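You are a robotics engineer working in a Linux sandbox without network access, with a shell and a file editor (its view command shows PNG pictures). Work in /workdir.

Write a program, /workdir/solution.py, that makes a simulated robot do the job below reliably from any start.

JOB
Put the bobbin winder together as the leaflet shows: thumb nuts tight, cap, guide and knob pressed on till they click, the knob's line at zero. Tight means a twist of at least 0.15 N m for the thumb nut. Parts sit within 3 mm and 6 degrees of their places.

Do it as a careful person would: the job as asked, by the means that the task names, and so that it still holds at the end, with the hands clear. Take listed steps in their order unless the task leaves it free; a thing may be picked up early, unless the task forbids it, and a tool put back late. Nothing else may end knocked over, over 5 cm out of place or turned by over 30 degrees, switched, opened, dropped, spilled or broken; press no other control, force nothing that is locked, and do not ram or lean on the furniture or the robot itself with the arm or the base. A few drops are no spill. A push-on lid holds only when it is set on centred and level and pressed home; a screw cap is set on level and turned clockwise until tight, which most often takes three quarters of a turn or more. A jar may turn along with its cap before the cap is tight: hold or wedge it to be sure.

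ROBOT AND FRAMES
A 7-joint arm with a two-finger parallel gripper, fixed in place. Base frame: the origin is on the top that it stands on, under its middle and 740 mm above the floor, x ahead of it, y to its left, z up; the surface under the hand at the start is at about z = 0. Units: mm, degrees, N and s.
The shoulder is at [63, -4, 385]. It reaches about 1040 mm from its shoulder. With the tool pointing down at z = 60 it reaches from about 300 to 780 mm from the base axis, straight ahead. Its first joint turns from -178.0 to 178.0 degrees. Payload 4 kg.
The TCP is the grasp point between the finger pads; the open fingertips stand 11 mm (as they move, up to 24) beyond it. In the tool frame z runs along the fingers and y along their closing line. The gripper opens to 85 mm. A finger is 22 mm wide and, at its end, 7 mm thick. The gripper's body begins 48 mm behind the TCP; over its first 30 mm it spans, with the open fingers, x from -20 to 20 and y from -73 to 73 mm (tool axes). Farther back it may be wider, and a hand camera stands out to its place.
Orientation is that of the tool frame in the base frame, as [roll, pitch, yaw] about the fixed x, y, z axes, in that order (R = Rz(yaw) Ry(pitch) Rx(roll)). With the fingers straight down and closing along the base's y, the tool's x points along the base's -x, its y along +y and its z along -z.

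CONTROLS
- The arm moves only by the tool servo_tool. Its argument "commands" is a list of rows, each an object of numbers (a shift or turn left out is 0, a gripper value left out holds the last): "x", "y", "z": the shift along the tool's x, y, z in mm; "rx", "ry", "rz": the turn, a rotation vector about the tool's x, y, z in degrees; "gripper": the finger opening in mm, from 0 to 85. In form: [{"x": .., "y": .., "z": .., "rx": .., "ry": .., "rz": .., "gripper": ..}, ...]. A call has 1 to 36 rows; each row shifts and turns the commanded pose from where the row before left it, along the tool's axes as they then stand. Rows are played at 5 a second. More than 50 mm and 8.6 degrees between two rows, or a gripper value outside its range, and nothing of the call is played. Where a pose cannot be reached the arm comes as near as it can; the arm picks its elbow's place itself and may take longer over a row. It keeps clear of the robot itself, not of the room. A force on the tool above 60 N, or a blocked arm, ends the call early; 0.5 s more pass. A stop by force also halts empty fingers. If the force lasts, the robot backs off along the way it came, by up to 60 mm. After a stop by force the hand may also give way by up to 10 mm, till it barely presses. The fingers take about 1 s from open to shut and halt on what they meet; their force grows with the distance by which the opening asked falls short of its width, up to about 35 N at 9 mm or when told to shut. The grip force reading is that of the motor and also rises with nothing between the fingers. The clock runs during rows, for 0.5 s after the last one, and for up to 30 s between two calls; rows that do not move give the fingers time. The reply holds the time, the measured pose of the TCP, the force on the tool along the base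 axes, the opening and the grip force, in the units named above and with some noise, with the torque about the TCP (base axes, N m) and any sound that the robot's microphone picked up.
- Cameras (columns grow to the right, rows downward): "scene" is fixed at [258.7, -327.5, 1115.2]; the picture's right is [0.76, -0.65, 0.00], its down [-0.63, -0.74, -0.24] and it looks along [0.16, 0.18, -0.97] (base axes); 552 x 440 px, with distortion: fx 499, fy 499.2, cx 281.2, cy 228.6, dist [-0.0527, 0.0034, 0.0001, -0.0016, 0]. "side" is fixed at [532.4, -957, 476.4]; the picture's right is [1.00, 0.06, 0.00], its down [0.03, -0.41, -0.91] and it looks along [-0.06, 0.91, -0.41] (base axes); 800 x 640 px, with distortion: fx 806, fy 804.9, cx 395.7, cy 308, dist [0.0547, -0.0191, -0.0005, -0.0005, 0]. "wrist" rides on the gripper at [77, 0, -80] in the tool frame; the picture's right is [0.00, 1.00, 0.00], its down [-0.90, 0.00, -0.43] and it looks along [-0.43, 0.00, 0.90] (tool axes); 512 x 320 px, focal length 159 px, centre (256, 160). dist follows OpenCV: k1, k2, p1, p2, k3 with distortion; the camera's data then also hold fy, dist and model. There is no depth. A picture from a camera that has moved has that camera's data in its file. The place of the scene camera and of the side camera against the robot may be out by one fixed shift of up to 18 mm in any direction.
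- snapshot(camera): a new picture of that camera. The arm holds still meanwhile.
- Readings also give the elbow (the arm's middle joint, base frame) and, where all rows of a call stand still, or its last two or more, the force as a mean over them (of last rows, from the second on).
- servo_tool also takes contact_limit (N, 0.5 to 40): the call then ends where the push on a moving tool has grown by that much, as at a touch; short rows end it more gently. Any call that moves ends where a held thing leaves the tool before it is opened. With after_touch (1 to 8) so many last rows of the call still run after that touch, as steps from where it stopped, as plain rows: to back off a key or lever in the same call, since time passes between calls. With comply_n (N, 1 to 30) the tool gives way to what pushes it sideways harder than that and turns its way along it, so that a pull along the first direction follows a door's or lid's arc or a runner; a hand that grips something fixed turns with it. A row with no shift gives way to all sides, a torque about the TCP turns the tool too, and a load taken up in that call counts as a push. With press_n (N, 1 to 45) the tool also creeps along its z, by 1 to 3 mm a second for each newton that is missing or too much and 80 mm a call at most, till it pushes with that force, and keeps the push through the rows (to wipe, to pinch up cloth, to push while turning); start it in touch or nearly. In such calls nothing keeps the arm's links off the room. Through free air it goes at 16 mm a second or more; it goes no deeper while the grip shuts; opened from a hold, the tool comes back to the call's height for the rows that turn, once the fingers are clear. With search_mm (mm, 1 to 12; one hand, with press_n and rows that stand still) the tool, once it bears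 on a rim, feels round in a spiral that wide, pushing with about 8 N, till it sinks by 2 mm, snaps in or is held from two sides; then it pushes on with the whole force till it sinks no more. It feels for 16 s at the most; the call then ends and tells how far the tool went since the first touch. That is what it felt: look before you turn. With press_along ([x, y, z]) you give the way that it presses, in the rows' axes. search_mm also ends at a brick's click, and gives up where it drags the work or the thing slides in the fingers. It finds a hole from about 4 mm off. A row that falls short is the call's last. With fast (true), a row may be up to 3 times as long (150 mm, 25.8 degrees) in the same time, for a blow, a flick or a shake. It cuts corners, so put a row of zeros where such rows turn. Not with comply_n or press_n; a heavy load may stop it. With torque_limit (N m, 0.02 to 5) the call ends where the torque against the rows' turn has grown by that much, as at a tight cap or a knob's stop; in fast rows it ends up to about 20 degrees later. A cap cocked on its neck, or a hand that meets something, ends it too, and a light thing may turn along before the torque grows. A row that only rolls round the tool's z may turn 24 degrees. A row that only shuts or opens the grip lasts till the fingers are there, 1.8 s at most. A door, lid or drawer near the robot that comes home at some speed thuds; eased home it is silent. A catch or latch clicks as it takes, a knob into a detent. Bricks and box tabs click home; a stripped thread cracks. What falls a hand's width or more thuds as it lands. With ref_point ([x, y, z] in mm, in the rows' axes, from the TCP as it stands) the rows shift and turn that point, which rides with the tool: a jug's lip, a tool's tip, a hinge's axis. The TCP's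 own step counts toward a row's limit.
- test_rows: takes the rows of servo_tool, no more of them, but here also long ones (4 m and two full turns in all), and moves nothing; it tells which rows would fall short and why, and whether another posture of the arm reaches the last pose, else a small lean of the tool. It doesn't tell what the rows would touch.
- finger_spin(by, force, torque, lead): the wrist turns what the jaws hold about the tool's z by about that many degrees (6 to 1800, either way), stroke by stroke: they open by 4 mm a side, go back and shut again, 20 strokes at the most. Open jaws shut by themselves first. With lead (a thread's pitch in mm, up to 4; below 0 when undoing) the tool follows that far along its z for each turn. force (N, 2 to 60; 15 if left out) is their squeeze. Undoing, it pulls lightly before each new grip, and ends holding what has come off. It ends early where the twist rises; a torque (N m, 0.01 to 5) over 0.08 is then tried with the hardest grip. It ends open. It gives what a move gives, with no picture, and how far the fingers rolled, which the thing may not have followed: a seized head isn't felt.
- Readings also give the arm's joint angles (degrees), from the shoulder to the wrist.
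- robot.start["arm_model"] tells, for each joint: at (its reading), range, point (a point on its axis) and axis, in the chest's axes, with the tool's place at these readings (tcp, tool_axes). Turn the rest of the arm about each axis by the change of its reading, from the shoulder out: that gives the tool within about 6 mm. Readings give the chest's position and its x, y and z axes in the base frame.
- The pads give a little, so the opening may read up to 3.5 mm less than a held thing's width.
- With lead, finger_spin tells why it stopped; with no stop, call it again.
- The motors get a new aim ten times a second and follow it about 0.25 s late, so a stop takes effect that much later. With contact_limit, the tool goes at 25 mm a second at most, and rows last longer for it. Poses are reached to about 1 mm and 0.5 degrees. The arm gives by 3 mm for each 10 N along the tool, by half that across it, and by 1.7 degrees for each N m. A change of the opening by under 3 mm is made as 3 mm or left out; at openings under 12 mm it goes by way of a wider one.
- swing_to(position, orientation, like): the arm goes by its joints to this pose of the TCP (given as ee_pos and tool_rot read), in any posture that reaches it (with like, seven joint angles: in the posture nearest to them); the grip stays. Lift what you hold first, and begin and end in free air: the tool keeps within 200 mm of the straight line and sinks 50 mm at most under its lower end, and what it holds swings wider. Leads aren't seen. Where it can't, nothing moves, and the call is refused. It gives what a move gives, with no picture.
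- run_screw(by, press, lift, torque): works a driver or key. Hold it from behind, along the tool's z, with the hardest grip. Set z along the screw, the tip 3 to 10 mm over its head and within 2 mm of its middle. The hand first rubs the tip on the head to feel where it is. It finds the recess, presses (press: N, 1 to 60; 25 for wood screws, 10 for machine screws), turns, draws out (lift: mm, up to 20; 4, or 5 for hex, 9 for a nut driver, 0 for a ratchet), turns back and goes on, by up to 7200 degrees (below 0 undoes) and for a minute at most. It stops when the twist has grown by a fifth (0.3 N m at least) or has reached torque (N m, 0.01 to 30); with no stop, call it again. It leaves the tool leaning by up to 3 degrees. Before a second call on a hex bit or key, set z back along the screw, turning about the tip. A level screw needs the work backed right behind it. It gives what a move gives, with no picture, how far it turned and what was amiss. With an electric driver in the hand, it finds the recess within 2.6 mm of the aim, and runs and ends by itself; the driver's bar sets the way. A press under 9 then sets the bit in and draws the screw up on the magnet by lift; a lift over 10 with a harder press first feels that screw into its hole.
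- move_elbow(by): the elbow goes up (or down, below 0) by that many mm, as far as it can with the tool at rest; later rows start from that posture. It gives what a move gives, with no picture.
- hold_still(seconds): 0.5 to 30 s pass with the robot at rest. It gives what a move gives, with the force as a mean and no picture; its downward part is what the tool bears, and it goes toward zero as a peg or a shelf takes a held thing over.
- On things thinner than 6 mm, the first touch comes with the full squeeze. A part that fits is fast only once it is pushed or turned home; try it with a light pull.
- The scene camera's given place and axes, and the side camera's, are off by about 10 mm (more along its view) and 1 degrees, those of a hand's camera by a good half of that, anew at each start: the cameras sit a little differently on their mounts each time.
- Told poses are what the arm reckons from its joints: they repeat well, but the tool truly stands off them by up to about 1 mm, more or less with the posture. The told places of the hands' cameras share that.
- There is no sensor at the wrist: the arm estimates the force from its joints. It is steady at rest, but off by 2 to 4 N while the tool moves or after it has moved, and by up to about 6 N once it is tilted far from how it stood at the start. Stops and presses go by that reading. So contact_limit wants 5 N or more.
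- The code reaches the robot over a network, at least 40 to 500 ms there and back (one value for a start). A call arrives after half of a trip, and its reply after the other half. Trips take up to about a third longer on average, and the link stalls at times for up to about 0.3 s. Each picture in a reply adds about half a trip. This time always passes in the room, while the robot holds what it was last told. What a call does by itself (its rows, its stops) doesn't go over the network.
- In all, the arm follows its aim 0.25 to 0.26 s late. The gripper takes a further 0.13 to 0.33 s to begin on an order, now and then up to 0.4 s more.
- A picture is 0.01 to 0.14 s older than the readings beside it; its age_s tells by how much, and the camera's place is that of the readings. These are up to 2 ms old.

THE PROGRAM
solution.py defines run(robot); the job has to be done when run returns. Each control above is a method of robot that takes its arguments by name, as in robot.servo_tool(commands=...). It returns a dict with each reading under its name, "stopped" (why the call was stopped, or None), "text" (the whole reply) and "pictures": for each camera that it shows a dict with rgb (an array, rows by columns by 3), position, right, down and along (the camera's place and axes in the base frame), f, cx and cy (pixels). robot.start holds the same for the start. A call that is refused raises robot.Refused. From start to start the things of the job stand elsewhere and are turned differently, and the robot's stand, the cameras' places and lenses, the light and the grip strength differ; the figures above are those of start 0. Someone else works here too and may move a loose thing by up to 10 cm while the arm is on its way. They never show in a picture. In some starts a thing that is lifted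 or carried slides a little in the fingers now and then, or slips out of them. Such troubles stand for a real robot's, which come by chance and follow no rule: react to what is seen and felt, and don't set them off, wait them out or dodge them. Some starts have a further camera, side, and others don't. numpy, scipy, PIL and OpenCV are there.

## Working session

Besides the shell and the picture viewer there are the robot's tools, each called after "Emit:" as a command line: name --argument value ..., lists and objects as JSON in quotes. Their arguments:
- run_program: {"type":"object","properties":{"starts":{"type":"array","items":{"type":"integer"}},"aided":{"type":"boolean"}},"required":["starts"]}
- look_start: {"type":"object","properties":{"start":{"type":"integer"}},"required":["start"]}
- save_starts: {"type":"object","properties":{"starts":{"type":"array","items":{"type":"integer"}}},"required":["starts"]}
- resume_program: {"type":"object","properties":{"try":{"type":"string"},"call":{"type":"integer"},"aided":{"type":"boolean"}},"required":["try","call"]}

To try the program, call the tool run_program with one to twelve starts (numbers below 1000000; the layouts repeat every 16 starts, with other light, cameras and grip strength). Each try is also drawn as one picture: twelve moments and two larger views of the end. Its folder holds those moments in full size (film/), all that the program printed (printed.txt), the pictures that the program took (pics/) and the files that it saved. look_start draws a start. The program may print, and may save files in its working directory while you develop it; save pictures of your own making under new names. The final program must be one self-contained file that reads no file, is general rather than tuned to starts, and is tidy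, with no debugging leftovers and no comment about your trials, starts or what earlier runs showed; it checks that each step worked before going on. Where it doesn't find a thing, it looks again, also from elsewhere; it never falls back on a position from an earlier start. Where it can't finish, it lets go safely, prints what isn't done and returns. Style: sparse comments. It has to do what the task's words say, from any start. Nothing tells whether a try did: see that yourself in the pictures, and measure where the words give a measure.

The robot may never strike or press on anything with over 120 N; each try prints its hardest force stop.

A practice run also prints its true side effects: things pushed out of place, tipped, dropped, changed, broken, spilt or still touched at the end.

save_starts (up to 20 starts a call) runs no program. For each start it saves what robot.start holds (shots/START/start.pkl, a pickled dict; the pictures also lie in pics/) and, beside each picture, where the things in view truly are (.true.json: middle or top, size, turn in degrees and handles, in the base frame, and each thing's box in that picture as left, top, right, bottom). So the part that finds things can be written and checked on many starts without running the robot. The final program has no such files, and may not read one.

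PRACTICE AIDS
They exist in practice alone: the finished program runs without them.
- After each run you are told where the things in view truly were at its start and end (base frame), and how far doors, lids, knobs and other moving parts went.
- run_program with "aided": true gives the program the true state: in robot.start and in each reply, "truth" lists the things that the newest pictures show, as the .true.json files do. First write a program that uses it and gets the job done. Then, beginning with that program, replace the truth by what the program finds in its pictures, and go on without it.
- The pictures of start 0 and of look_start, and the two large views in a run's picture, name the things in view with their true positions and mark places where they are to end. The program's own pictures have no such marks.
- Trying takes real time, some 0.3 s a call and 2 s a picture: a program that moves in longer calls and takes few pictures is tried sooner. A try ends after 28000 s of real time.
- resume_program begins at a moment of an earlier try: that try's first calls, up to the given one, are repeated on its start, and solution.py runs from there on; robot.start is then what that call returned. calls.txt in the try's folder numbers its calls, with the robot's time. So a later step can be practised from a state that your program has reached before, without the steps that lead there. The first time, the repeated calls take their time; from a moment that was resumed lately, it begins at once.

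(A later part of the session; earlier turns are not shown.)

```bash
cd /workdir; cat src/a_base.py src/c_models.py src/f_arm.py
```

```text
"""Assembles the bobbin winder in the order of its leaflet.

Parts are found by fitting their outlines to the hand camera's pictures. Lengths are in mm, angles
in degrees, and poses are 4 x 4 matrices in the base frame unless their name says otherwise.
"""
import collections
import copy
import itertools
import re

import cv2
import numpy as np
from scipy.optimize import least_squares, linear_sum_assignment
from scipy.spatial import cKDTree
from scipy.spatial.transform import Rotation
from scipy.stats import siegelslopes

UP = np.array([0.0, 0.0, 1.0])
inv = np.linalg.inv
norm = np.linalg.norm
CHANCE = np.random.default_rng(0)


class Trouble(Exception):
    """A step did not work out."""


class NoWay(Trouble):
    """The arm has no free way to a pose."""


class Lost(Trouble):
    """The part has left the fingers."""


def turn(vector):
    return Rotation.from_rotvec(np.radians(vector)).as_matrix()


def turn_of(matrix):
    return Rotation.from_matrix(matrix[:3, :3]).as_rotvec(degrees=True)


def frame(position=(0, 0, 0), rotation=None, yaw=0.0):
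    pose = np.eye(4)
    pose[:3, :3] = turn([0, 0, yaw]) if rotation is None else rotation
    pose[:3, 3] = position
    return pose


def shifted(pose, by):
    return frame(pose[:3, 3] + by, pose[:3, :3])


def nudged(pose, step):
    return frame(pose[:3, 3] + step[:3], turn(step[3:]) @ pose[:3, :3])


def apply(pose, points):
    return np.asarray(points, float) @ pose[:3, :3].T + pose[:3, 3]


def heading(vector):
    return np.degrees(np.arctan2(vector[1], vector[0]))


def wrap(angle):
    return (angle + 180) % 360 - 180


def lean_of(pose):
    return np.degrees(np.arccos(np.clip(pose[2, 2], -1, 1)))


def apart(a, b, point=(0, 0, 0)):
    """How far one of their points lies apart in two poses, and how far they are turned apart."""
    return norm(apply(a, point) - apply(b, point)), norm(turn_of(inv(a) @ b))


def pointing_down(yaw, tilt=0.0):
    """Tool axes with the camera toward yaw, leaning about the closing line; tilt > 0 lifts it."""
    return turn([0, 0, yaw]) @ np.diag([1.0, -1.0, -1.0]) @ turn([0, tilt, 0])
# ---------------------------------------------------------------- the winder and its surroundings

DECK, BLOCK, RACK_TOP = 54.0, 63.2, 12.5
STUD, SPINDLE, PIVOT = (7.9, -36.0), (93.9, -38.0), (100.0, 36.0)
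GUIDE_PIN, KNOB_PIN, CONE_PIN, SOCKET = (37.9, 32.0), (-72.1, -38.0), (-92.1, 32.0), (-27.1, 32.0)


def pin(at, radius, foot, top):
    return lathe((radius, foot), (radius, top - 0.6 * radius), (0.55 * radius, top), at=at)


def square(half, z, at=(0, 0)):
    return rectangle(at[0] - half, at[0] + half, at[1] - half, at[1] + half, z)


def post(half, z0, z1, at=(0, 0), edges='all'):
    return [Piece(square(half, z0, at), square(half, z1, at), False, edges)]


def ring(radius, height, bore, edges='all'):
    return Shape(lathe((radius, 0), (radius, height), edges=edges), [circle(bore, height)])


def turned(*profile, bore, under=()):
    return Shape(lathe(*profile), [circle(bore, profile[-1][1])] + [circle(radius, 0) for radius in under])


HOUSING = Shape(
    box(-129.5, 129.5, -69.5, 69.5, 0, 51.8, 'top outline') + box(-127, 127, -67, 67, 50, 53.8, 'none')
    + post(11.85, DECK, 77.1, SOCKET) + box(90.4, 109.6, 4.5, 47.5, DECK, BLOCK)
    + pin(CONE_PIN, 3.85, DECK, 116.1) + pin(STUD, 2.7, DECK, 104) + pin(SPINDLE, 2.7, DECK, 84.3)
    + pin(PIVOT, 2.7, BLOCK, 86.1) + pin((100, 12), 1.4, BLOCK, 69.6)
    + [piece for at in (GUIDE_PIN, KNOB_PIN)
       for piece in pin(at, 2.7, DECK, 65.6) + lathe((6.3, DECK), (6.3, 55.1), at=at)],
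    [square(6.2, 77.1, SOCKET)], spacing=5)

PEGS = {'disc': (170, 50), 'washer': (230, 110)}
RACK = Shape(box(-24.5, 254.5, -32, 32, 0, RACK_TOP) + post(13, RACK_TOP, 35.5)
             + [p for x in (50, 110, 170, 230) for p in lathe((5, RACK_TOP), (5, 23.5), at=(x, 0), edges='none')],
             [square(8.4, 35.5)], spacing=6)
FULL_RACK = Shape(RACK.pieces + [piece for name, radius in (('disc', 14.45), ('washer', 12.25)) for x in PEGS[name]
                                 for piece in lathe((radius, 24), (radius, 27), at=(x, 0))])

LEAFLET_SLOPE = 150 / 265
LEAFLET = Shape([Piece(rectangle(-210.5, 210.5, 3, 5, 4), rectangle(-210.5, 210.5, 150, 152, 265), False, 'outline'),
                 Piece(rectangle(-211, 211, 4, 192, 0), rectangle(-211, 211, 151, 154, 264), False, 'none')],
                spacing=12)
STAND = Shape(box(-90, 122, -130, 216, 67, 101) + lathe((111, 0), (111, 67))
              + lathe((55, 102), (55, 440), at=(60, 0)) + lathe((45, 102), (45, 800), at=(-50, 175)), spacing=8)


class Kind:
    """A sort of part, standing on z = 0 of its frame.

    period: the turn about z that leaves it the same, 0 if any does. square: it has flat sides to be
    taken by. tips: how far above its foot the fingertips go. flips: it is the same upside down.
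    blind: its hole is open at the foot only. lined: a line on its top shows its turn.
    """

    def __init__(self, name, colour, shape, width, period=0, square=False, tips=1.5, flips=False, soft=False):
        self.name, self.colour, self.shape, self.width = name, colour, shape, width
        self.period, self.square, self.tips, self.flips, self.soft = period, square, tips, flips, soft
        self.height = shape.corners[:, 2].max()
        self.blind, self.lined = name in ('cap', 'guide', 'knob'), name == 'knob'
        core = max(shape.pieces, key=lambda piece: np.ptp(np.vstack([piece.low, piece.high]), axis=0).prod())
        self.centre = core.middle
        self.core = np.vstack([core.middle + (np.vstack([core.low, core.high]) - core.middle) * s for s in (0.5, 0.75)])
        self.core_range = self.core.min(0), self.core.max(0)
        self.body = np.vstack([core.low, core.high]) if name == 'bar' else shape.corners
        self.usual = 'lying' if name in ('guide', 'mast') else 'upright'
        self.stances = {'upright': np.eye(3)}
        if not flips:
            self.stances['inverted'] = turn([180, 0, 0])
        if self.height > 0.15 * width:
            self.stances['lying'] = min((turn([angle, 0, 0]) for angle in np.arange(80, 100.1, 0.5)),
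                                        key=lambda rotation: self.resting(rotation)[2, 3] + (rotation @ self.centre)[2])

    def resting(self, rotation, at=(0, 0, 0)):
        """The pose, so turned, with its centre over a point and its lowest corner level with it."""
        offset = np.r_[(rotation @ self.centre)[:2], (self.shape.corners @ rotation[2]).min()]
        return frame(np.asarray(at) - offset, rotation)

    def flipped(self, pose):
        return pose @ frame(self.height * UP, turn([180, 0, 0]))


SQUEEZED_PAD = Shape([Piece(circle(26, 0) * [1, 0.88, 1], circle(26, 9) * [1, 0.88, 1], True, 'all')],
                     [circle(4.7, 9) * [1, 0.88, 1]])
PLAIN = ('black', 'grey', 'white')
NOSE = np.array([[37.2, -7.3, 0], [51.5, -2.8, 0], [51.5, 2.8, 0], [37.2, 7.3, 0]])
WIRE = [piece for s in (1, -1) for piece in box(*sorted((11 * s, 59 * s)), -1.5, 1.5, 21.5, 24.5, 'outline')
        + lathe((7.5, 21.5), (7.5, 24.5), at=(66 * s, 0))]
KINDS = {kind.name: kind for kind in (
    Kind('base', 'green', ring(16.3, 9.9, 3.6), 33, flips=True),
    Kind('washer', 'red', ring(12.25, 2.7, 3.8, 'outline'), 24.5, tips=-4.5, flips=True),
    Kind('disc', 'grey', ring(14.45, 2.9, 3.9, 'outline'), 30, tips=-4.5, flips=True),
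    Kind('spring', 'black', turned((10, 0), (10, 2), (9, 2), (9, 13.8), (10, 13.8), (10, 15.8), bore=3.7), 20,
         flips=True),
    Kind('nut', 'yellow', turned((7.1, 0), (7.1, 4.5), (11, 4.5), (12.2, 5.6), (12.2, 12.7), (11, 13.8),
                                 bore=3, under=(3.9, 6.8)), 24.5, tips=3),
    Kind('collar', 'black', ring(14.2, 9.4, 3.5), 29, flips=True),
    Kind('bobbin', 'grey', turned((12.7, 0), (12.7, 0.8), (5, 0.8), (5, 10.1), (12.7, 10.1), (12.7, 10.9), bore=3.1),
         25, tips=0.5, flips=True),
    Kind('cap', 'blue', turned((7.85, 0), (7.85, 12.4), (5.55, 16.1), bore=5.5, under=(3.9, 7.5)), 16),
    Kind('lever', 'red', Shape(box(-10.8, 37.2, -7.85, 7.85, 0, 9.8)
                               + [Piece(NOSE + 2.3 * UP, NOSE + 7.7 * UP, False, 'all')],
                               [circle(3.3, 9.8), circle(2.3, 9.8, (24, 0))]), 16, 360, True, flips=True),
    Kind('guide', 'white', Shape(lathe((7.3, 0), (7.3, 14.6), (5.1, 18.4), (7.3, 22.1), (7.3, 25.4), (5, 27.2)),
                                 [circle(2.7, 0)]), 15, tips=2),
    Kind('knob', 'black', Shape(lathe((14.25, 0), (14.25, 16), (13.3, 17.6)),
                                [rectangle(0.5, 13, -1.3, 1.3, 17.9), circle(3.9, 0), circle(13.9, 0)]), 28.5, 360),
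    Kind('pad', 'grey', ring(26.7, 8.5, 4.6), 53.5, tips=2.5, flips=True, soft=True),
    Kind('holder', 'yellow', turned((13.25, 0), (10.8, 41.5), bore=4.2, under=(4.8,)), 24, tips=18),
    Kind('cone', 'purple', turned((26.3, 0), (26.3, 7.5), (23.9, 7.5), (19.7, 81.7), (14.3, 88.6), (11.2, 88.6),
                                  (10.75, 100), bore=8), 43, tips=50),
    Kind('mast', 'grey', Shape(post(5.9, 0, 150)), 12, 90, True, tips=105, flips=True),
    Kind('bar', 'green', Shape(post(10.85, 0, 26.6) + WIRE, [square(7, 0)]), 22, 180, True, tips=7))}


class Step:
    """Where a part goes in the housing's frame.

    entry: the top of the pin or socket that takes it. key: the top of a second pin that sets its turn.
    """

    def __init__(self, name, at, seat, entry, fit='loose', yaw=0.0, key=None):
        self.kind, self.entry, self.fit = KINDS[name], entry, fit
        self.seat, self.height = frame([*at, seat], yaw=yaw), seat
        self.threaded = entry - 4.5 if key is None else key - 3


STEPS = [Step('base', STUD, 54, 104), Step('washer', STUD, 64, 104), Step('disc', STUD, 67, 104),
         Step('disc', STUD, 70, 104), Step('washer', STUD, 73, 104), Step('spring', STUD, 76, 104),
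         Step('nut', STUD, 92, 104, 'screw'),
         Step('collar', SPINDLE, 54, 84.3), Step('bobbin', SPINDLE, 64, 84.3), Step('cap', SPINDLE, 75, 84.3, 'click'),
         Step('lever', PIVOT, 63.8, 86.1, yaw=-90, key=69.6), Step('nut', PIVOT, 73.8, 86.1, 'screw'),
         Step('guide', GUIDE_PIN, 55, 65.6, 'click'), Step('knob', KNOB_PIN, 55, 65.6, 'click', yaw=180),
         Step('pad', CONE_PIN, 54, 116.1), Step('holder', CONE_PIN, 63, 116.1), Step('cone', CONE_PIN, 63, 116.1),
         Step('mast', SOCKET, 54, 77.1), Step('bar', SOCKET, 186, 204)]
# ---------------------------------------------------------------- the arm

class Arm:
    """Kinematics from the robot's own model, for many postures at once."""

    def __init__(self, start):
        model = start['arm_model']
        chest = frame(start['chest position'], np.array(start['chest axes']).T)
        self.rest, self.limits = np.array(model['at'], float), np.array(model['range'], float)
        self.points = apply(chest, model['point'])
        axes = np.array(model['axis']) @ chest[:3, :3].T
        self.axes = axes / norm(axes, axis=1)[:, None]
        self.tool = chest @ frame(model['tcp'], Rotation.from_matrix(np.array(model['tool_axes']).T).as_matrix())
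        self.skew = np.cross(np.eye(3), self.axes[:, None])
        self.foot = self.points[0] * [1, 1, 0]

    def forward(self, joints):
        """Tool poses, and the points and axes of the joints."""
        angles = np.radians(joints - self.rest)[..., None, None]
        turns = np.eye(3) + np.sin(angles) * self.skew + (1 - np.cos(angles)) * (self.skew @ self.skew)
        rotation, shift = np.tile(np.eye(3), (len(joints), 1, 1)), np.zeros((len(joints), 3))
        points, axes = [], []
        for number, (point, axis) in enumerate(zip(self.points, self.axes)):
            points.append(rotation @ point + shift)
            axes.append(rotation @ axis)
            rotation = rotation @ turns[:, number]
            shift = points[-1] - rotation @ point
        poses = np.tile(np.eye(4), (len(joints), 1, 1))
        poses[:, :3, :3], poses[:, :3, 3] = rotation, shift
        return poses @ self.tool, np.stack(points, 1), np.stack(axes, 1)

    def solve(self, poses, seeds, rounds=25):
        """Joints that reach the poses with the seeds' upper-arm twist, and how far inside their range."""
        joints, free = np.array(seeds, float), [0, 1, 3, 4, 5, 6]
        todo = np.arange(len(joints))
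        for _ in range(rounds):
            now, points, axes = self.forward(joints[todo])
            twist = Rotation.from_matrix(poses[todo, :3, :3] @ now[:, :3, :3].transpose(0, 2, 1)).as_rotvec()
            error = np.hstack([(poses[todo, :3, 3] - now[:, :3, 3]) / 300, twist])
            slope = np.concatenate([np.cross(axes, now[:, None, :3, 3] - points) / 300, axes], 2)[:, free]
            damped = slope @ slope.transpose(0, 2, 1) + 3e-4 * np.eye(6)
            step = np.linalg.solve(damped, slope @ error[..., None])[..., 0]
            step *= np.minimum(1, 0.6 / (abs(step).max(1, keepdims=True) + 1e-9))
            joints[np.ix_(todo, free)] += np.degrees(step)
            todo = todo[abs(error).max(1) > 3e-3]
            if not len(todo):
                break
        joints = wrap(joints)
        spare = self.spare(joints).min(1)
        spare[todo] = -np.inf
        return joints, spare

    def spare(self, joints):
        return np.minimum(joints - self.limits[:, 0], self.limits[:, 1] - joints)

    def postures(self, poses):
        """For each pose its easiest posture and a cost, which is infinite out of reach."""
        poses, twists = np.array(poses), np.array([0, 30, -30, 60, -60])
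        wrists = poses[:, :3, 3] - 310 * poses[:, :3, 2] - self.foot
        bearing = np.degrees(np.arctan2(wrists[:, 1], wrists[:, 0]))
        seeds = np.tile([0.0, 45, 0, 95, 0, 40, 0], (len(poses), len(twists), 1))
        seeds[..., 0], seeds[..., 2] = bearing[:, None] + 0.6 * twists, twists
        seeds, goals = seeds.reshape(-1, 7), np.repeat(poses, len(twists), 0)
        off = self.forward(seeds)[0][:, :3, :3].transpose(0, 2, 1) @ goals[:, :3, :3]
        roll = np.degrees(np.arctan2(off[:, 1, 0] - off[:, 0, 1], off[:, 0, 0] + off[:, 1, 1]))
        seeds[:, 6] = roll * np.sign(self.axes[6] @ self.tool[:3, 2])
        joints, spare = self.solve(goals, seeds)
        flipped = wrap(joints * [1, 1, 1, 1, 1, -1, 1] + [0, 0, 0, 0, 180, 0, 180])
        joints = np.stack([joints, flipped], 1)
        room = self.spare(joints)
        cost = ((np.maximum(0, 1 - room / [25, 15, 25, 12, 35, 15, 40]) ** 2 * [3, 3, 3, 2, 3, 3, 3]).sum(-1)
                + np.maximum(0, 1 - abs(joints[..., 5]) / 25) + np.maximum(0, 1 - joints[..., 3] / 40) * 3
                + (abs(joints[..., 2]) / 70) ** 2 + (abs(joints[..., 4]) / 130) ** 2)
        usable = (room > [3, 3, 3, 1, 8, 3, 8]).all(-1) & np.isfinite(spare)[:, None] & (joints[..., 3] > 15)
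        cost = np.where(usable, cost, np.inf).reshape(len(poses), -1)
        best, rows = cost.argmin(1), np.arange(len(poses))
        return joints.reshape(len(poses), -1, 7)[rows, best], cost[rows, best]

    def plain_routes(self, ends):
        """Ways between two postures, direct or lifted at either end; shortest first."""
        lifted = []
        for joints, tool in zip(ends, self.forward(ends)[0]):
            out = (tool[:3, 3] - self.foot) * [1, 1, 0]
            inward = out * (420 / norm(out) - 1)
            poses = np.array([shifted(tool, rise * UP + pull * inward)
                              for rise, pull in ((70, 0), (150, 0), (150, 0.5), (250, 0.2), (250, 0.8), (380, 0.8))])
            found, spare = self.solve(poses, np.tile(joints, (len(poses), 1)))
            found = found[(spare > 2) & (abs(found - joints).max(1) < 100) & (poses[:, 2, 3] < 560)]
            lifted.append([[]] + [[q] for q in found] + [[joints - [0, lean, 0, 0, 0, 0, 0]] for lean in (15, 30)])
        routes = [[ends[0], *a, *b, ends[1]] for a in lifted[0] for b in lifted[1]]
        return sorted(routes, key=lambda route: abs(np.diff(route, axis=0))[:, :6].max(1).sum() + 10 * len(route))

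    def sought_route(self, ends, is_free):
        """A way found by growing a tree of postures from either end, or None."""
        low = np.maximum(ends.min(0) - [35, 40, 25, 35, 40, 40, 50], self.limits[:, 0] + 6)
        high = np.minimum(ends.max(0) + [35, 5, 25, 10, 40, 40, 50], self.limits[:, 1] - 6)
        trees = [[ends[0]]], [[ends[1]]]
        for number in range(300):
            own, other = trees[number % 2], trees[1 - number % 2]
            aim = CHANCE.uniform(low, high)
            branch = min(own, key=lambda branch: stride(branch[-1], aim))
            bud = branch[-1] + (aim - branch[-1]) * min(1, CHANCE.uniform(40, 300) / stride(branch[-1], aim))
            if is_free(branch[-1], bud):
                own.append(branch + [bud])
                facing = min(other, key=lambda branch: stride(branch[-1], bud))
                if is_free(bud, facing[-1]):
                    route = (own[-1] + facing[::-1])[::-1 if number % 2 else 1]
                    for i in reversed(range(1, len(route) - 1)):
                        if is_free(route[i - 1], route[i + 1]):
                            del route[i]
                    return route
        return None


def box_distances(points, boxes, most=45):
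    """How far each box is from the nearest point, up to most; points are given as three rows."""
    low, high = boxes[:, ::2].astype(np.float32), boxes[:, 1::2].astype(np.float32)
    near = ((points > low.min(0)[:, None] - most) & (points < high.max(0)[:, None] + most)).all(0)
    squares = 0
    for row, a, b in zip(points[:, near], low.T[..., None], high.T[..., None]):
        squares = squares + (row - np.clip(row, a, b)) ** 2
    return np.sqrt(squares.min(1, initial=most ** 2))


class Space:
    """What the hand and the arm have to keep clear of: things, a floor, and a fence round the bench."""
    MARGINS = np.array([1.5] * 4 + [4] * 4 + [6, 6, 8, 8, 8, 10])

    def __init__(self, arm, things, fence, floor=0.0):
        self.arm, self.floor = arm, floor
        self.normals, self.offsets = sides_of(fence)
        points = np.vstack([apply(pose, shape.skin()) for shape, pose in things])
        self.points = np.ascontiguousarray(points.T, np.float32)
        self.tall = points[(points[:, 2] > 90) & (norm((points - arm.foot)[:, :2], axis=1) > 60)][::2]

    def seen_from(self, pose):
        back = inv(pose).astype(np.float32)
        return back[:3, :3] @ self.points + back[:3, 3:]

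    def rooms(self, tool, gap, load=None):
        """Distances to spare from the hand to the things, the floor and the fence.

        load is a held shape with its pose in the tool's frame.
        """
        boxes = hand_boxes(gap)
        # The very tips are meant to come close to whatever bears a part.
        boxes[:4, 5] -= [6, 6, 3, 3]
        ways = np.vstack([-UP, np.c_[self.normals, np.zeros(len(self.normals))]])
        turned_ways = (ways @ tool[:3, :3])[:, None]
        extents = np.maximum(boxes[:, ::2] * turned_ways, boxes[:, 1::2] * turned_ways).sum(-1)
        planes = (np.r_[-self.floor, self.offsets - 10] - ways @ tool[:3, 3])[:, None] - extents
        distances = np.array([box_distances(self.seen_from(tool), boxes), planes[0], planes[1:].min(0)])
        rooms = (distances - np.where(distances > 0, self.MARGINS, 10)).min(1)
        if load is not None:
            shape, pose = load
            bounds = np.stack([shape.corners.min(0), shape.corners.max(0)], 1).reshape(1, 6)
            lowest = apply(tool @ pose, shape.corners)[:, 2].min()
            rooms[:2] = np.minimum(rooms[:2], [box_distances(self.seen_from(tool @ pose), bounds)[0] - 2, lowest - 2])
        return rooms

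    def room(self, tool, gap):
        return self.rooms(tool, gap).min()

    def arm_room(self, tool, joint_points):
        chain = [*joint_points[[1, 3, 5]], apply(tool, [0, 0, -190])]
        room = np.inf
        for a, b, radius in zip(chain, chain[1:], (60, 60, 55)):
            share = np.clip((self.tall - a) @ (b - a) / ((b - a) @ (b - a)), 0, 1)
            nearest = norm(self.tall - a - share[:, None] * (b - a), axis=1).min()
            room = min(room, min(nearest, b[2], (self.offsets - self.normals @ b[:2]).min()) - radius)
        return room

    def room_along(self, poses, gap, least=0.0):
        room, way = np.inf, [poses[0]]
        for pose in poses[1:]:
            way += between(way[-1], pose, 16, 8)
        for tool in sorted(way, key=lambda tool: tool[2, 3]):
            room = min(room, self.room(tool, gap))
            if room < least:
                break
        return room

    def clearances(self, joints, gap, load):
        """Yields the number of each posture with the rooms of hand and arm, the lowest tool first."""
        tools, points, _ = self.arm.forward(joints)
        for i in np.argsort(tools[:, 2, 3]):
            yield i, np.r_[self.rooms(tools[i], gap, load), self.arm_room(tools[i], points[i])]

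    def routes(self, ends, gap, load, berths):
        """Yields free ways between two postures, with a wide berth first; it narrows toward the ends."""
        marks = np.array([[0, 0, 0, 1], [90, 0, -100, 1]]).T
        places, at_ends = self.arm.forward(ends)[0] @ marks, dict(self.clearances(ends, gap, load))
        tight = np.minimum([at_ends[0], at_ends[1]], 0)

        def is_free(*route):
            joints = np.vstack([np.linspace(a, b, int(stride(a, b) / 8) + 2) for a, b in zip(route, route[1:])])
            gone = norm((self.arm.forward(joints)[0] @ marks)[:, None] - places, axis=2).max(-1, keepdims=True)
            least = np.minimum((tight + 0.25 * gone).min(1) - 3, berth)
            return all((rooms >= least[i]).all() for i, rooms in self.clearances(joints, gap, load))

        plain = self.arm.plain_routes(ends)
        for berth in berths:
            yield from (route for route in plain if is_free(*route))
            if berth < 20:
                yield from filter(None, (self.arm.sought_route(ends, is_free) for _ in range(2)))


def stride(a, b):
    """A measure of how far the arm sweeps between two postures."""
    return abs(b - a) @ [4, 4, 3, 3, 2, 2, 1]


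def between(start, end, step, angle, least=1):
    """Poses on the straight way from start to end."""
    shift, twist = end[:3, 3] - start[:3, 3], turn_of(end[:3, :3] @ start[:3, :3].T)
    count = max(int(max(norm(shift) / step, norm(twist) / angle)) + 1, least)
    return [nudged(start, np.r_[shift, twist] * i / count) for i in range(1, count + 1)]


def rows_through(poses):
    steps = [inv(a) @ b for a, b in zip(poses, poses[1:])]
    return [dict(zip(('x', 'y', 'z', 'rx', 'ry', 'rz'), map(float, np.r_[s[:3, 3], turn_of(s)]))) for s in steps]


class Hand:
    """The robot's controls, with its latest readings."""

    def __init__(self, robot):
        self.robot, self.arm = robot, Arm(robot.start)
        self.holding, self.clicked = None, False
        self.note(robot.start)
        picture = robot.start['pictures']['wrist']
        self.aim, self.camera, self.mount = self.tool, inv(self.tool) @ camera_pose(picture), np.eye(4)
        self.wood = wood_tint(tint_of(picture['rgb']))
        self.view = View(picture, self.camera, self.mount, self.tool, self.gap, self.wood)

    def note(self, reply):
        self.reply = reply
        self.tool = frame(reply['ee_pos'], Rotation.from_euler('xyz', reply['tool_rot'], degrees=True).as_matrix())
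        self.joints, self.gap = np.array(reply['joint angles'], float), reply['finger_gap']
        self.clicked |= bool(re.search(r'heard:.*(snap|click)', reply['text']))

    def call(self, name, aim=None, **arguments):
        """Runs a control and returns why it stopped early, or None; aim is the pose that it asks for."""
        self.note(getattr(self.robot, name)(**arguments))
        trace(self, name, arguments)  #DBG
        stopped = self.reply['stopped']
        # The arm lands with some scatter, which is not to be carried into the next rows.
        near = aim is not None and not stopped and apart(aim, self.tool)[0] < 1.5
        self.aim = between(aim, self.tool, np.inf, np.inf, 2)[0] if near else self.tool
        if self.holding and self.holding.has_gone(stopped):
            self.holding = None
            raise Lost('the part slipped out of the fingers')
        return stopped

    def wait(self, seconds=0.5):
        self.call('hold_still', self.aim, seconds=seconds)

    def look(self):
        self.wait()
        reply = self.robot.snapshot(camera='wrist')
        self.view = View(reply['pictures']['wrist'], self.camera, self.mount, self.tool, self.gap, self.wood)
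        keep(self, reply)  #DBG
        return self.view

    def footprint(self):
        """Points round the ground that the arm now covers."""
        joints = self.arm.forward(self.joints[None])[1][0]
        return np.vstack([circle(85, 0, point)[:, :2] for point in joints[[1, 3, 5]]]
                         + [circle(40, 0, apply(self.tool, point))[:, :2]
                            for point in itertools.product((-50, 90), (-65, 65), (0,))])

    def grip(self, opening):
        self.holding = None
        self.call('servo_tool', self.aim, commands=[{'gripper': float(opening)}])

    def calm_fingers(self):
        """Waits till the opening is steady; on felt the fingers chatter for a while."""
        gaps = [self.gap]
        while len(gaps) < 3 or np.ptp(gaps[-3:]) > 0.8 and len(gaps) < 15:
            self.wait()
            gaps.append(self.gap)

    def glide(self, *poses, step=25.0, **limits):
        """Moves on straight lines through the poses; returns why it stopped early, or None."""
        path = [self.aim]
        for pose in poses:
            path += between(path[-1], pose, step, 6)
        for first in range(0, len(path) - 1, 36):
            leg = path[first:first + 37]
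            stopped = self.call('servo_tool', leg[-1], commands=rows_through(leg), **limits)
            if stopped:
                return stopped
        return None

    def press_down(self, force, seconds, **search):
        self.call('servo_tool', commands=[{}] * int(5 * seconds), press_n=force,
                  press_along=(-self.tool[2, :3]).tolist(), **search)

    def swing(self, joints, pose=None, splits=2):
        """Goes to a posture; a swing that is refused is tried in halves."""
        maybe_drop(self, joints)  #DBG
        pose = self.arm.forward(joints[None])[0][0] if pose is None else pose
        angles = Rotation.from_matrix(pose[:3, :3]).as_euler('xyz', degrees=True)
        try:
            stopped = self.call('swing_to', pose, position=pose[:3, 3].tolist(), orientation=angles.tolist(),
                                like=joints.tolist())
        except self.robot.Refused:
            print('   refused', self.joints.round(), joints.round(), splits)  #DBG
            if not splits or abs(joints - self.joints).max() < 20:
                raise
            self.swing((self.joints + joints) / 2, None, splits - 1)
            return self.swing(joints, pose, splits - 1)
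        if stopped:
            raise Trouble(f'the arm was stopped on its way: {stopped}')

    def travel(self, pose, joints, space, load=None, berths=(28, 14, 4)):
        """Swings to the pose by a free route."""
        for refusals in range(3):
            routes = space.routes(np.array([self.joints, joints]), self.gap, load, berths)
            route = next(itertools.islice(routes, refusals, None), None)
            if route is None:
                break
            try:
                for stop in route[1:]:
                    legs = int(abs(stop - self.joints)[:6].max() / 60) + 1
                    for leg in np.linspace(self.joints, stop, legs + 1)[1:]:
                        self.swing(leg, pose if np.allclose(leg, joints) else None)
                return
            except self.robot.Refused:
                continue
        raise NoWay('no free way there')
```

```bash
cd /workdir; cat src/j_job.py
```

```text
# ---------------------------------------------------------------- the work

SQUASH = 8.0
TRIES = 30


class Grasp:
    """A part between the fingers; hold is its pose in the tool's frame."""

    def __init__(self, hand, part, hold, width):
        self.hand, self.part, self.kind, self.width = hand, part, part.kind, width
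        self.shape = part.kind.shape
        if part.kind.soft and width > 0.8 * part.kind.width:
            self.shape, hold = SQUEEZED_PAD, hold @ frame(yaw=heading(hold[1]) - 90)
        self.hold = self.taken = hold

    @property
    def pose(self):
        return self.hand.tool @ self.hold

    def has_gone(self, stopped):
        if self.kind.soft:
            return self.hand.reply['gripper_force'] < 0.6
        return 'left the tool' in str(stopped) or self.hand.gap < 0.5 * self.width

    def measure(self, view, others=()):
        """Finds how the part now sits: as it was taken, unless its outline is no longer there.

        One picture tells little about distance, so a part that has slid is sought along gravity.
        """
        kind, shape, tool = self.kind, self.shape, view.tool
        before = tool @ self.taken
        sight = apply(before, kind.centre) - view.eye
        across = np.cross(tool[:3, 1], sight) / norm(sight)
        down = np.cross(tool[:3, 1], np.cross(tool[:3, 1], UP))
        slide = down / norm(down) if abs(down @ across) > 0.3 else across
        pivot = np.clip(apply(inv(self.taken), [0, 0, fingertip(self.width) - 4]), *kind.core_range)

        def fitted(pose, way, swing):
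            axes = np.c_[way, tool[:3, 1], np.cross(way, tool[:3, 1])]
            pose = refine([view], shape, pose, (0.7, 0.5, 0.1, 0.2, swing, 0.3), axes=axes, pivot=pivot)[0]
            return pose, outer_agreement(view, shape, pose)

        pose, quality = fitted(before, across, 0.3)
        hinge = frame(apply(before, pivot), tool[:3, :3])
        shifts = np.arange(-12, 14.1, 0.7)[:, None] * slide
        swung = [best_shift([view], shape, hinge @ frame(rotation=turn([0, angle, 0])) @ inv(hinge) @ before, shifts)
                 for angle in range(-32, 33, 4)]
        fits = [fitted(guess, slide, 2) for guess, _ in sorted(swung, key=lambda guess: -guess[1])[:4]]
        fits.append(fitted(best_shift([view], shape, before, shifts)[0], slide, 0.3))
        slid, better = max(fits, key=lambda fit: fit[1] - 0.015 * min(apart(before, fit[0])[1], 10))
        off = lambda p: np.r_[(apply(p, pivot) - apply(before, pivot)) @ tool[:3, :3], turn_of(inv(tool) @ p @ inv(self.taken))[1]].round(1)  #DBG
        print('   measure', round(quality, 2), off(pose), '|', round(better, 2), off(slid), 'SLID' * bool(quality < 0.5 and better > 0.6 and better > quality + 0.25), truth_of(JOB[0], kind, before))  #DBG
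        if quality < 0.5 and better > 0.6 and better > quality + 0.25:
            pose, quality, self.taken = slid, better, inv(tool) @ slid
        if kind.lined:
            spin = frame(yaw=heading((inv(pose) @ by_its_line([view], pose, others))[:, 0]))
            pose, self.taken = pose @ spin, self.taken @ spin
        self.hold = inv(tool) @ pose
        if kind.soft and quality * colour_match(view, kind, pose) < 0.1:
            raise Lost('the part is no longer seen between the fingers')
        return quality


class Job:
    """Takes the parts one by one and fits them."""

    def __init__(self, robot):
        self.hand, self.bench = Hand(robot), Bench()
        self.scout = Scout(self.hand, self.bench)
        self.grasp, self.way_out, self.opening = None, [], 85.0

    def go(self, move):
        """Swings to where a move begins."""
        load = self.grasp and (self.grasp.kind.shape, self.grasp.hold)
        try:
            self.hand.travel(move.there[0][0], move.joints, self.scout.space(), load)
        except NoWay:
            self.scout.dead_ends.append(move.tool)
            raise

    def withdraw(self):
        way, self.way_out = self.way_out, []
        if way:
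            self.hand.glide(*between(self.hand.aim, way[0], 10, np.inf)[:2], *way)

    def plan(self, part, method, *arguments):
        plans = (method(Planner(self.scout, part, fine), *arguments) for fine in (False, True))
        return next(filter(None, plans), None)

    def reach_for(self, step):
        """Brings the open hand over a part for this step; returns the part and how to take it."""
        hand, bench = self.hand, self.bench
        for attempt in range(6):
            if not bench.candidates():
                raise Trouble('it is not where it was seen')
            plans = ((part, self.plan(part, Planner.pick, step)) for part in bench.candidates())
            part, pick = next((plan for plan in plans if plan[1]), (bench.candidates()[0], None))
            planned = part.pose
            if pick is None and attempt and part.on == 'nothing' and not part.stirred:
                self.draw_out(part)
            if part.on == 'pin' and (pick is None or part.stirred):
                part.stirred = True
                break
            if pick is None or part.stirred:
                views = self.scout.close_views(part, 3)
                (bench.settle if part.on == 'nothing' else bench.review)(part, views)
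                bench.scan(views)
                continue
            print(step.kind.name, 't', hand.reply['time'], part.on, part.centre.round(), 'lean', lean_of(part.pose).round(), 'tilt', np.degrees(np.arcsin(pick.tool[2, 0])).round(), 'cost', round(pick.cost, 1), 'stage' * (pick.stance is not None))  #DBG
            hand.grip(pick.opening)
            self.go(pick)
            views = [hand.look()]
            bench.review(part, views)
            bench.scan(views)
            if part in bench.candidates() and not part.stirred:
                if np.less(apart(planned, part.pose, part.kind.centre), (8, 12)).all():
                    return part, pick.carried(part.pose @ inv(planned))
            else:
                self.scout.dead_ends.append(pick.tool)
        raise Trouble('there is no way to take it')

    def draw_out(self, part):
        """Drags a part away from what keeps the fingers from it."""
        hand, move = self.hand, self.plan(part, Planner.drag)
        print('   drag', move and (move.back[0][1] - move.tool)[:3, 3].round(), move and move.tool[2, :3].round(2))  #DBG
        if move is None:
            return
        hand.grip(0)
        self.go(move)
        start, end, clear = move.back[0]
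        self.way_out, self.opening, part.stirred = [move.there[0][0]], 0, True
        hand.glide(backed(start, 8), step=5, contact_limit=8)
        if apart(hand.tool, start)[0] < 10:
            hand.glide(start, step=1.5, contact_limit=6)
            hand.press_down(7, 0.6)
            rows = rows_through([start, *between(start, end, 3, 6)])
            hand.call('servo_tool', commands=rows, press_n=7, press_along=(-start[2, :3]).tolist())
            part.put(shifted(part.pose, 0.8 * (end - start)[:3, 3]), 'nothing')
            self.way_out = [shifted(hand.tool, 8 * UP), clear]
        self.withdraw()
        hand.grip(60)

    def take(self, part, pick):
        hand, kind, planned = self.hand, part.kind, part.pose
        self.way_out, self.opening = [pick.there[0][0]], pick.opening
        part.misses, part.stirred = part.misses + 1, part.on == 'pin'
        self.scout.dead_ends.append(pick.tool)
        views = [hand.view]
        if hand.glide(backed(pick.tool, BACK_OFF - 10), backed(pick.tool, 4), step=5, contact_limit=8):
            raise Trouble('the fingers met something')
        views.append(hand.look())
        others = self.bench.things(part)
        score, pose = refit(views, kind, planned, others, 4 if part.on == 'nothing' else 0, (2, 2, 0.6, 0, 0, 4))
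        near = refine(views[1:], kind.shape, pose, (0.3, 0.3, 0, 0, 0, 0), others)[1]
        print('   near', round(near, 2), (pose[:3, 3] - planned[:3, 3]).round(1), pose[2, 3].round(1), truth_of(self, kind, pose))  #DBG
        in_sight = outlines(views[1:], kind.shape, pose, others)
        if in_sight and near < 0.3 and (part.misses < 3 or Part(part.options).kind is not kind):
            part.stirred = part.on != 'rack'
            raise Trouble('the part has moved')
        if not kind.flips and part.on == 'nothing' and part.misses < 3:
            part.stirred = judge(views, kind, kind.flipped(pose), others)[0] > score + 0.08
            if part.stirred:
                raise Trouble('the part lies the other way round')
        pick = pick.carried(pose @ inv(planned))
        hand.glide(pick.tool, step=1.5, contact_limit=8)
        # The fingers ride over a thin ring that lies flat, unless they are held down.
        if part.flat:
            hand.press_down(12, 1.6)
            hand.grip(pick.width - 5)
        hand.grip(pick.width - SQUASH if kind.soft else 0)
        if kind.soft:
            hand.calm_fingers()
        hold = inv(hand.tool) @ pick.pose
        if part.flat:
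            hand.glide(shifted(hand.tool, 0.5 * max(hand.reply['contact_force'][2], 0) * UP), step=2)
        slack = hand.reply['gripper_force'] < 3 and not kind.soft
        if slack or not -3.8 - SQUASH * kind.soft < hand.gap - pick.width < 3:
            raise Trouble('the part is not between the fingers')
        part.misses, part.stirred = part.misses - 1, False
        part.put(pick.pose, 'hand')
        self.grasp = Grasp(hand, part, shifted(hold, [0, -apply(hold, kind.shape.middle)[1], 0]), pick.width)
        hand.holding, self.way_out = self.grasp, pick.back[0][1:]

    def let_go(self, pose, on):
        hand = self.hand
        self.grasp.part.put(pose, on)
        self.grasp, self.way_out = None, [backed(hand.tool, BACK_OFF)]
        hand.grip(self.opening)
        self.withdraw()

    def set_down(self, step, stance):
        hand, grasp = self.hand, self.grasp
        place = self.plan(grasp.part, Planner.staging, step, grasp.hold, grasp.width, stance)
        if place is None:
            raise Trouble('there is no place to set it down')
        self.go(place)
        grasp.measure(hand.look())
        self.opening = place.opening
        hand.glide(shifted(place.pose, 8 * UP) @ inv(grasp.hold), step=5, contact_limit=8)
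        hand.glide(shifted(place.pose, -2 * UP) @ inv(grasp.hold), step=1, contact_limit=6)
        grasp.part.stirred = stance[2, 2] < 0.7 or lean_of(grasp.part.pose) > 10
        self.let_go(grasp.kind.resting(place.pose[:3, :3], apply(grasp.pose, grasp.kind.centre) * [1, 1, 0]), 'nothing')

    def sight(self, step):
        """Measures the held part and its seat in one picture; returns the pose of the seat."""
        view, grasp, bench = self.hand.look(), self.grasp, self.bench
        grasp.measure(view, bench.fixtures())
        held = [(grasp.kind.shape, grasp.pose)]
        bench.track_housing([view], held)
        return bench.housing @ step.seat

    def hover(self, step):
        """Brings the held part over its pin; returns the move that fits it."""
        grasp = self.grasp
        for _ in range(4):
            hold, housing = grasp.hold, self.bench.housing
            place = self.plan(grasp.part, Planner.fitting, step, hold, grasp.width)
            if place is None:
                break
            try:
                self.go(place)
            except NoWay:
                continue
            self.sight(step)
            changes = np.array([apart(hold, grasp.hold), apart(housing, self.bench.housing)])
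            if (changes < [4, 5]).all():
                return place
        raise Trouble('the part cannot be fitted as it is held')

    def height(self):
        """How high the foot of the held part is over that of the housing."""
        return self.grasp.pose[2, 3] - self.bench.housing[2, 3]

    def in_line(self, step, pose, height):
        """The pose on the step's pin, at this height, that is turned most like the given one."""
        seat, period = self.bench.housing @ step.seat, step.kind.period
        yaw = heading((inv(seat) @ pose)[:, 0])
        return seat @ frame((height - step.height) * UP, yaw=round(yaw / period) * period if period else yaw)

    def lower(self, height, step, force):
        return self.hand.glide(shifted(self.hand.aim, (height - self.height()) * UP), step=step, contact_limit=force)

    def thread(self, step):
        """Gets the held part on to its pin, or into its socket; returns how low the fingers may take it."""
        hand, grasp, kind = self.hand, self.grasp, step.kind
        place = self.hover(step)
        lowest = step.height + (inv(self.bench.housing @ step.seat) @ place.pose)[2, 3]
        self.opening = place.opening

        def at(height):
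            return self.in_line(step, place.pose, height) @ frame(yaw=twist) @ inv(grasp.hold)

        for twist in np.array([0, 2.5, -2.5, 0, 5, -5]) * kind.square:
            hand.glide(at(step.entry + 9), step=5, contact_limit=8)
            self.sight(step)
            self.way_out = [at(step.entry + HOVER)]
            err = turn([0, 0, np.random.rand() * 360]) @ [AIM_ERROR, 0, 0]; at0 = at; at = lambda h: shifted(at0(h), err)  #DBG
            hand.glide(at(step.entry + 6), at(step.entry + 3), step=3, contact_limit=8)
            stopped = hand.glide(at(step.threaded - 1.5), step=1.5, contact_limit=6)
            at = at0  #DBG
            print('   enter', twist, 'BLOCKED' * bool(stopped), round(self.height() - step.entry, 1), 'off', (inv(self.bench.housing @ step.seat) @ grasp.pose)[:2, 3].round(1), 'F', hand.reply['contact_force'])  #DBG
            if kind.soft and self.height() < step.entry - 1.5:
                return lowest
            if self.height() > max(step.threaded, step.entry - 5) and not kind.soft:
                hand.press_down(8, 1, search_mm=4)
                print('   felt', round(self.height() - step.entry, 1), 'off', (inv(self.bench.housing @ step.seat) @ grasp.pose)[:2, 3].round(1), hand.reply['stopped'], hand.reply['text'].splitlines()[-2:])  #DBG
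            if self.height() < step.threaded + 0.5:
                return lowest
            hand.glide(shifted(hand.tool, (step.entry + 9 - self.height()) * UP), step=4)
        raise Trouble('the part does not go on')

    def seat(self, step, lowest):
        """Takes a threaded part down as far as it goes freely."""
        if step.kind.soft:
            # Squeezed felt binds on the pin; eased, it slides down by itself.
            self.hand.grip(self.grasp.width - SQUASH + 3.2)
            self.lower(max(self.height() - 8, lowest), 2, 8)
            return False
        if self.height() > lowest + 4:
            self.lower(lowest + 3, 4, 10)
        if self.height() > lowest + 5:
            self.hand.press_down(10, 1, search_mm=2)
        if self.height() > lowest:
            self.lower(lowest - 1, 1, 6)
        quality = self.grasp.measure(self.hand.look())
        off = (inv(self.bench.housing @ step.seat) @ self.grasp.pose)[:3, 3]
        print('   down', round(self.height(), 1), 'want', round(lowest, 1), off.round(1), round(quality, 2))  #DBG
        return step.height - 2.5 < self.height() < lowest + 2.5 and norm(off[:2]) < 3 and quality > 0.35

    def press_home(self):
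        """Presses the held part on till it clicks; returns whether it has."""
        hand = self.hand
        for force in (20, 30, 40):
            if not hand.clicked and not self.bench.fast:
                hand.press_down(force, 3)
                print('   press', force, hand.clicked, self.grasp.pose[2, 3].round(1))  #DBG
        hand.glide(shifted(hand.tool, 0.08 * max(hand.reply['contact_force'][2], 0) * UP), step=1)
        return hand.clicked or self.bench.fast

    def tighten(self):
        """Spins the held nut down; returns whether it has taken the twist."""
        hand = self.hand
        hand.holding = None
        for _ in range(6):
            stopped = hand.call('finger_spin', by=900, force=15, torque=0.25, lead=1.0)
            print('   spun', stopped, hand.tool[:3, 3], [l for l in hand.reply['text'].splitlines() if 'rolled' in l])  #DBG
            if stopped:
                return 'torque asked' in stopped
        return False

    def advance(self, step):
        """Takes the part for this step and brings it one stage on."""
        hand, bench = self.hand, self.bench
        part, pick = self.reach_for(step)
        on_pin, hand.clicked, lowest = part.on == 'pin', False, step.height
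        self.take(part, pick)
        if not on_pin:
            bench.fast = False
            if hand.glide(self.way_out[0], step=4, contact_limit=15):
                raise Trouble('the part does not come away')
            self.withdraw()
            self.grasp.measure(hand.look())
            self.scout.dead_ends.pop()
            if pick.stance is not None:
                return self.set_down(step, pick.stance)
            lowest = self.thread(step)
        elif step.fit != 'screw':
            self.sight(step)
            aligned = self.in_line(step, self.grasp.pose, self.height())
            hand.glide(aligned @ inv(self.grasp.hold), step=1, contact_limit=12)
        if step.fit == 'loose':
            bench.fast = self.seat(step, lowest)
        elif step.fit == 'click':
            bench.fast = self.press_home()
        elif on_pin:
            bench.fast = self.tighten()
        else:
            self.lower(step.entry - 8, 1, 6)
        self.let_go(part.pose if step.fit == 'screw' and on_pin else self.grasp.pose, 'pin')
        part.stirred, views = True, [hand.look()]
        bench.track_housing(views)
        bench.inspect(part, views, glance=True)

    def recover(self, trouble):
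        """Gets the hand empty and into free air."""
        hand, bench, grasp = self.hand, self.bench, self.grasp
        if isinstance(trouble, Lost):
            bench.parts.remove(grasp.part)
            self.grasp, below = None, grasp.pose[:3, 3] * [1, 1, 0]
            self.withdraw()
            hand.grip(60)
            hand.wait(2)
            bench.scan([hand.look()])
            self.scout.search(below)
        elif grasp:
            self.withdraw()
            self.set_down(bench.steps[0], np.eye(3) if grasp.pose[2, 2] > 0.7 else grasp.pose[:3, :3])
            grasp.part.stirred = True
        else:
            hand.grip(self.opening)
            self.withdraw()

    def do_next(self):
        bench, trouble, searches = self.bench, None, 0
        for _ in range(TRIES):
            part = next(iter(bench.candidates()), None)
            checkpoint(self) if trouble is None else None  #DBG
            try:
                if trouble:
                    trouble = self.recover(trouble)
                elif part and part.on == 'pin' and part.stirred:
                    bench.inspect(part, self.scout.close_views(part, 3))
                elif part:
                    self.advance(bench.steps[0])
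                elif (searches := searches + 1) < 6:
                    self.scout.search()
            except Trouble as error:
                print('   TROUBLE', self.hand.reply['time'], error)  #DBG
                trouble = error
            if not trouble and bench.tick_off():
                return
        raise trouble or Trouble('it does not go home' if bench.candidates() else 'it was not found')

    def assemble(self):
        if not self.bench.surveyed:
            self.scout.survey()
            self.scout.search()
            self.bench.surveyed = True
        while self.bench.steps:
            self.do_next()

    def retire(self):
        """Puts down what may still be held and takes the hand clear."""
        hand = self.hand
        hand.holding = None
        if self.grasp:
            hand.glide(shifted(hand.tool, -self.grasp.pose[2, 3] * UP), step=5, contact_limit=6)
            self.let_go(self.grasp.pose, 'nothing')
        hand.grip(self.opening)
        self.withdraw()
        hand.glide(shifted(hand.tool, 60 * UP), step=10, contact_limit=10)


def run(robot):
    job = Job(robot)
    try:
        job.assemble()
    except (Trouble, robot.Refused) as trouble:
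        print(f'Stopped: {trouble}.')
    job.retire()
    left = [step.kind.name for step in job.bench.steps]
    print(f'Not done: {", ".join(left)}.' if left else 'The bobbin winder is assembled.')
```

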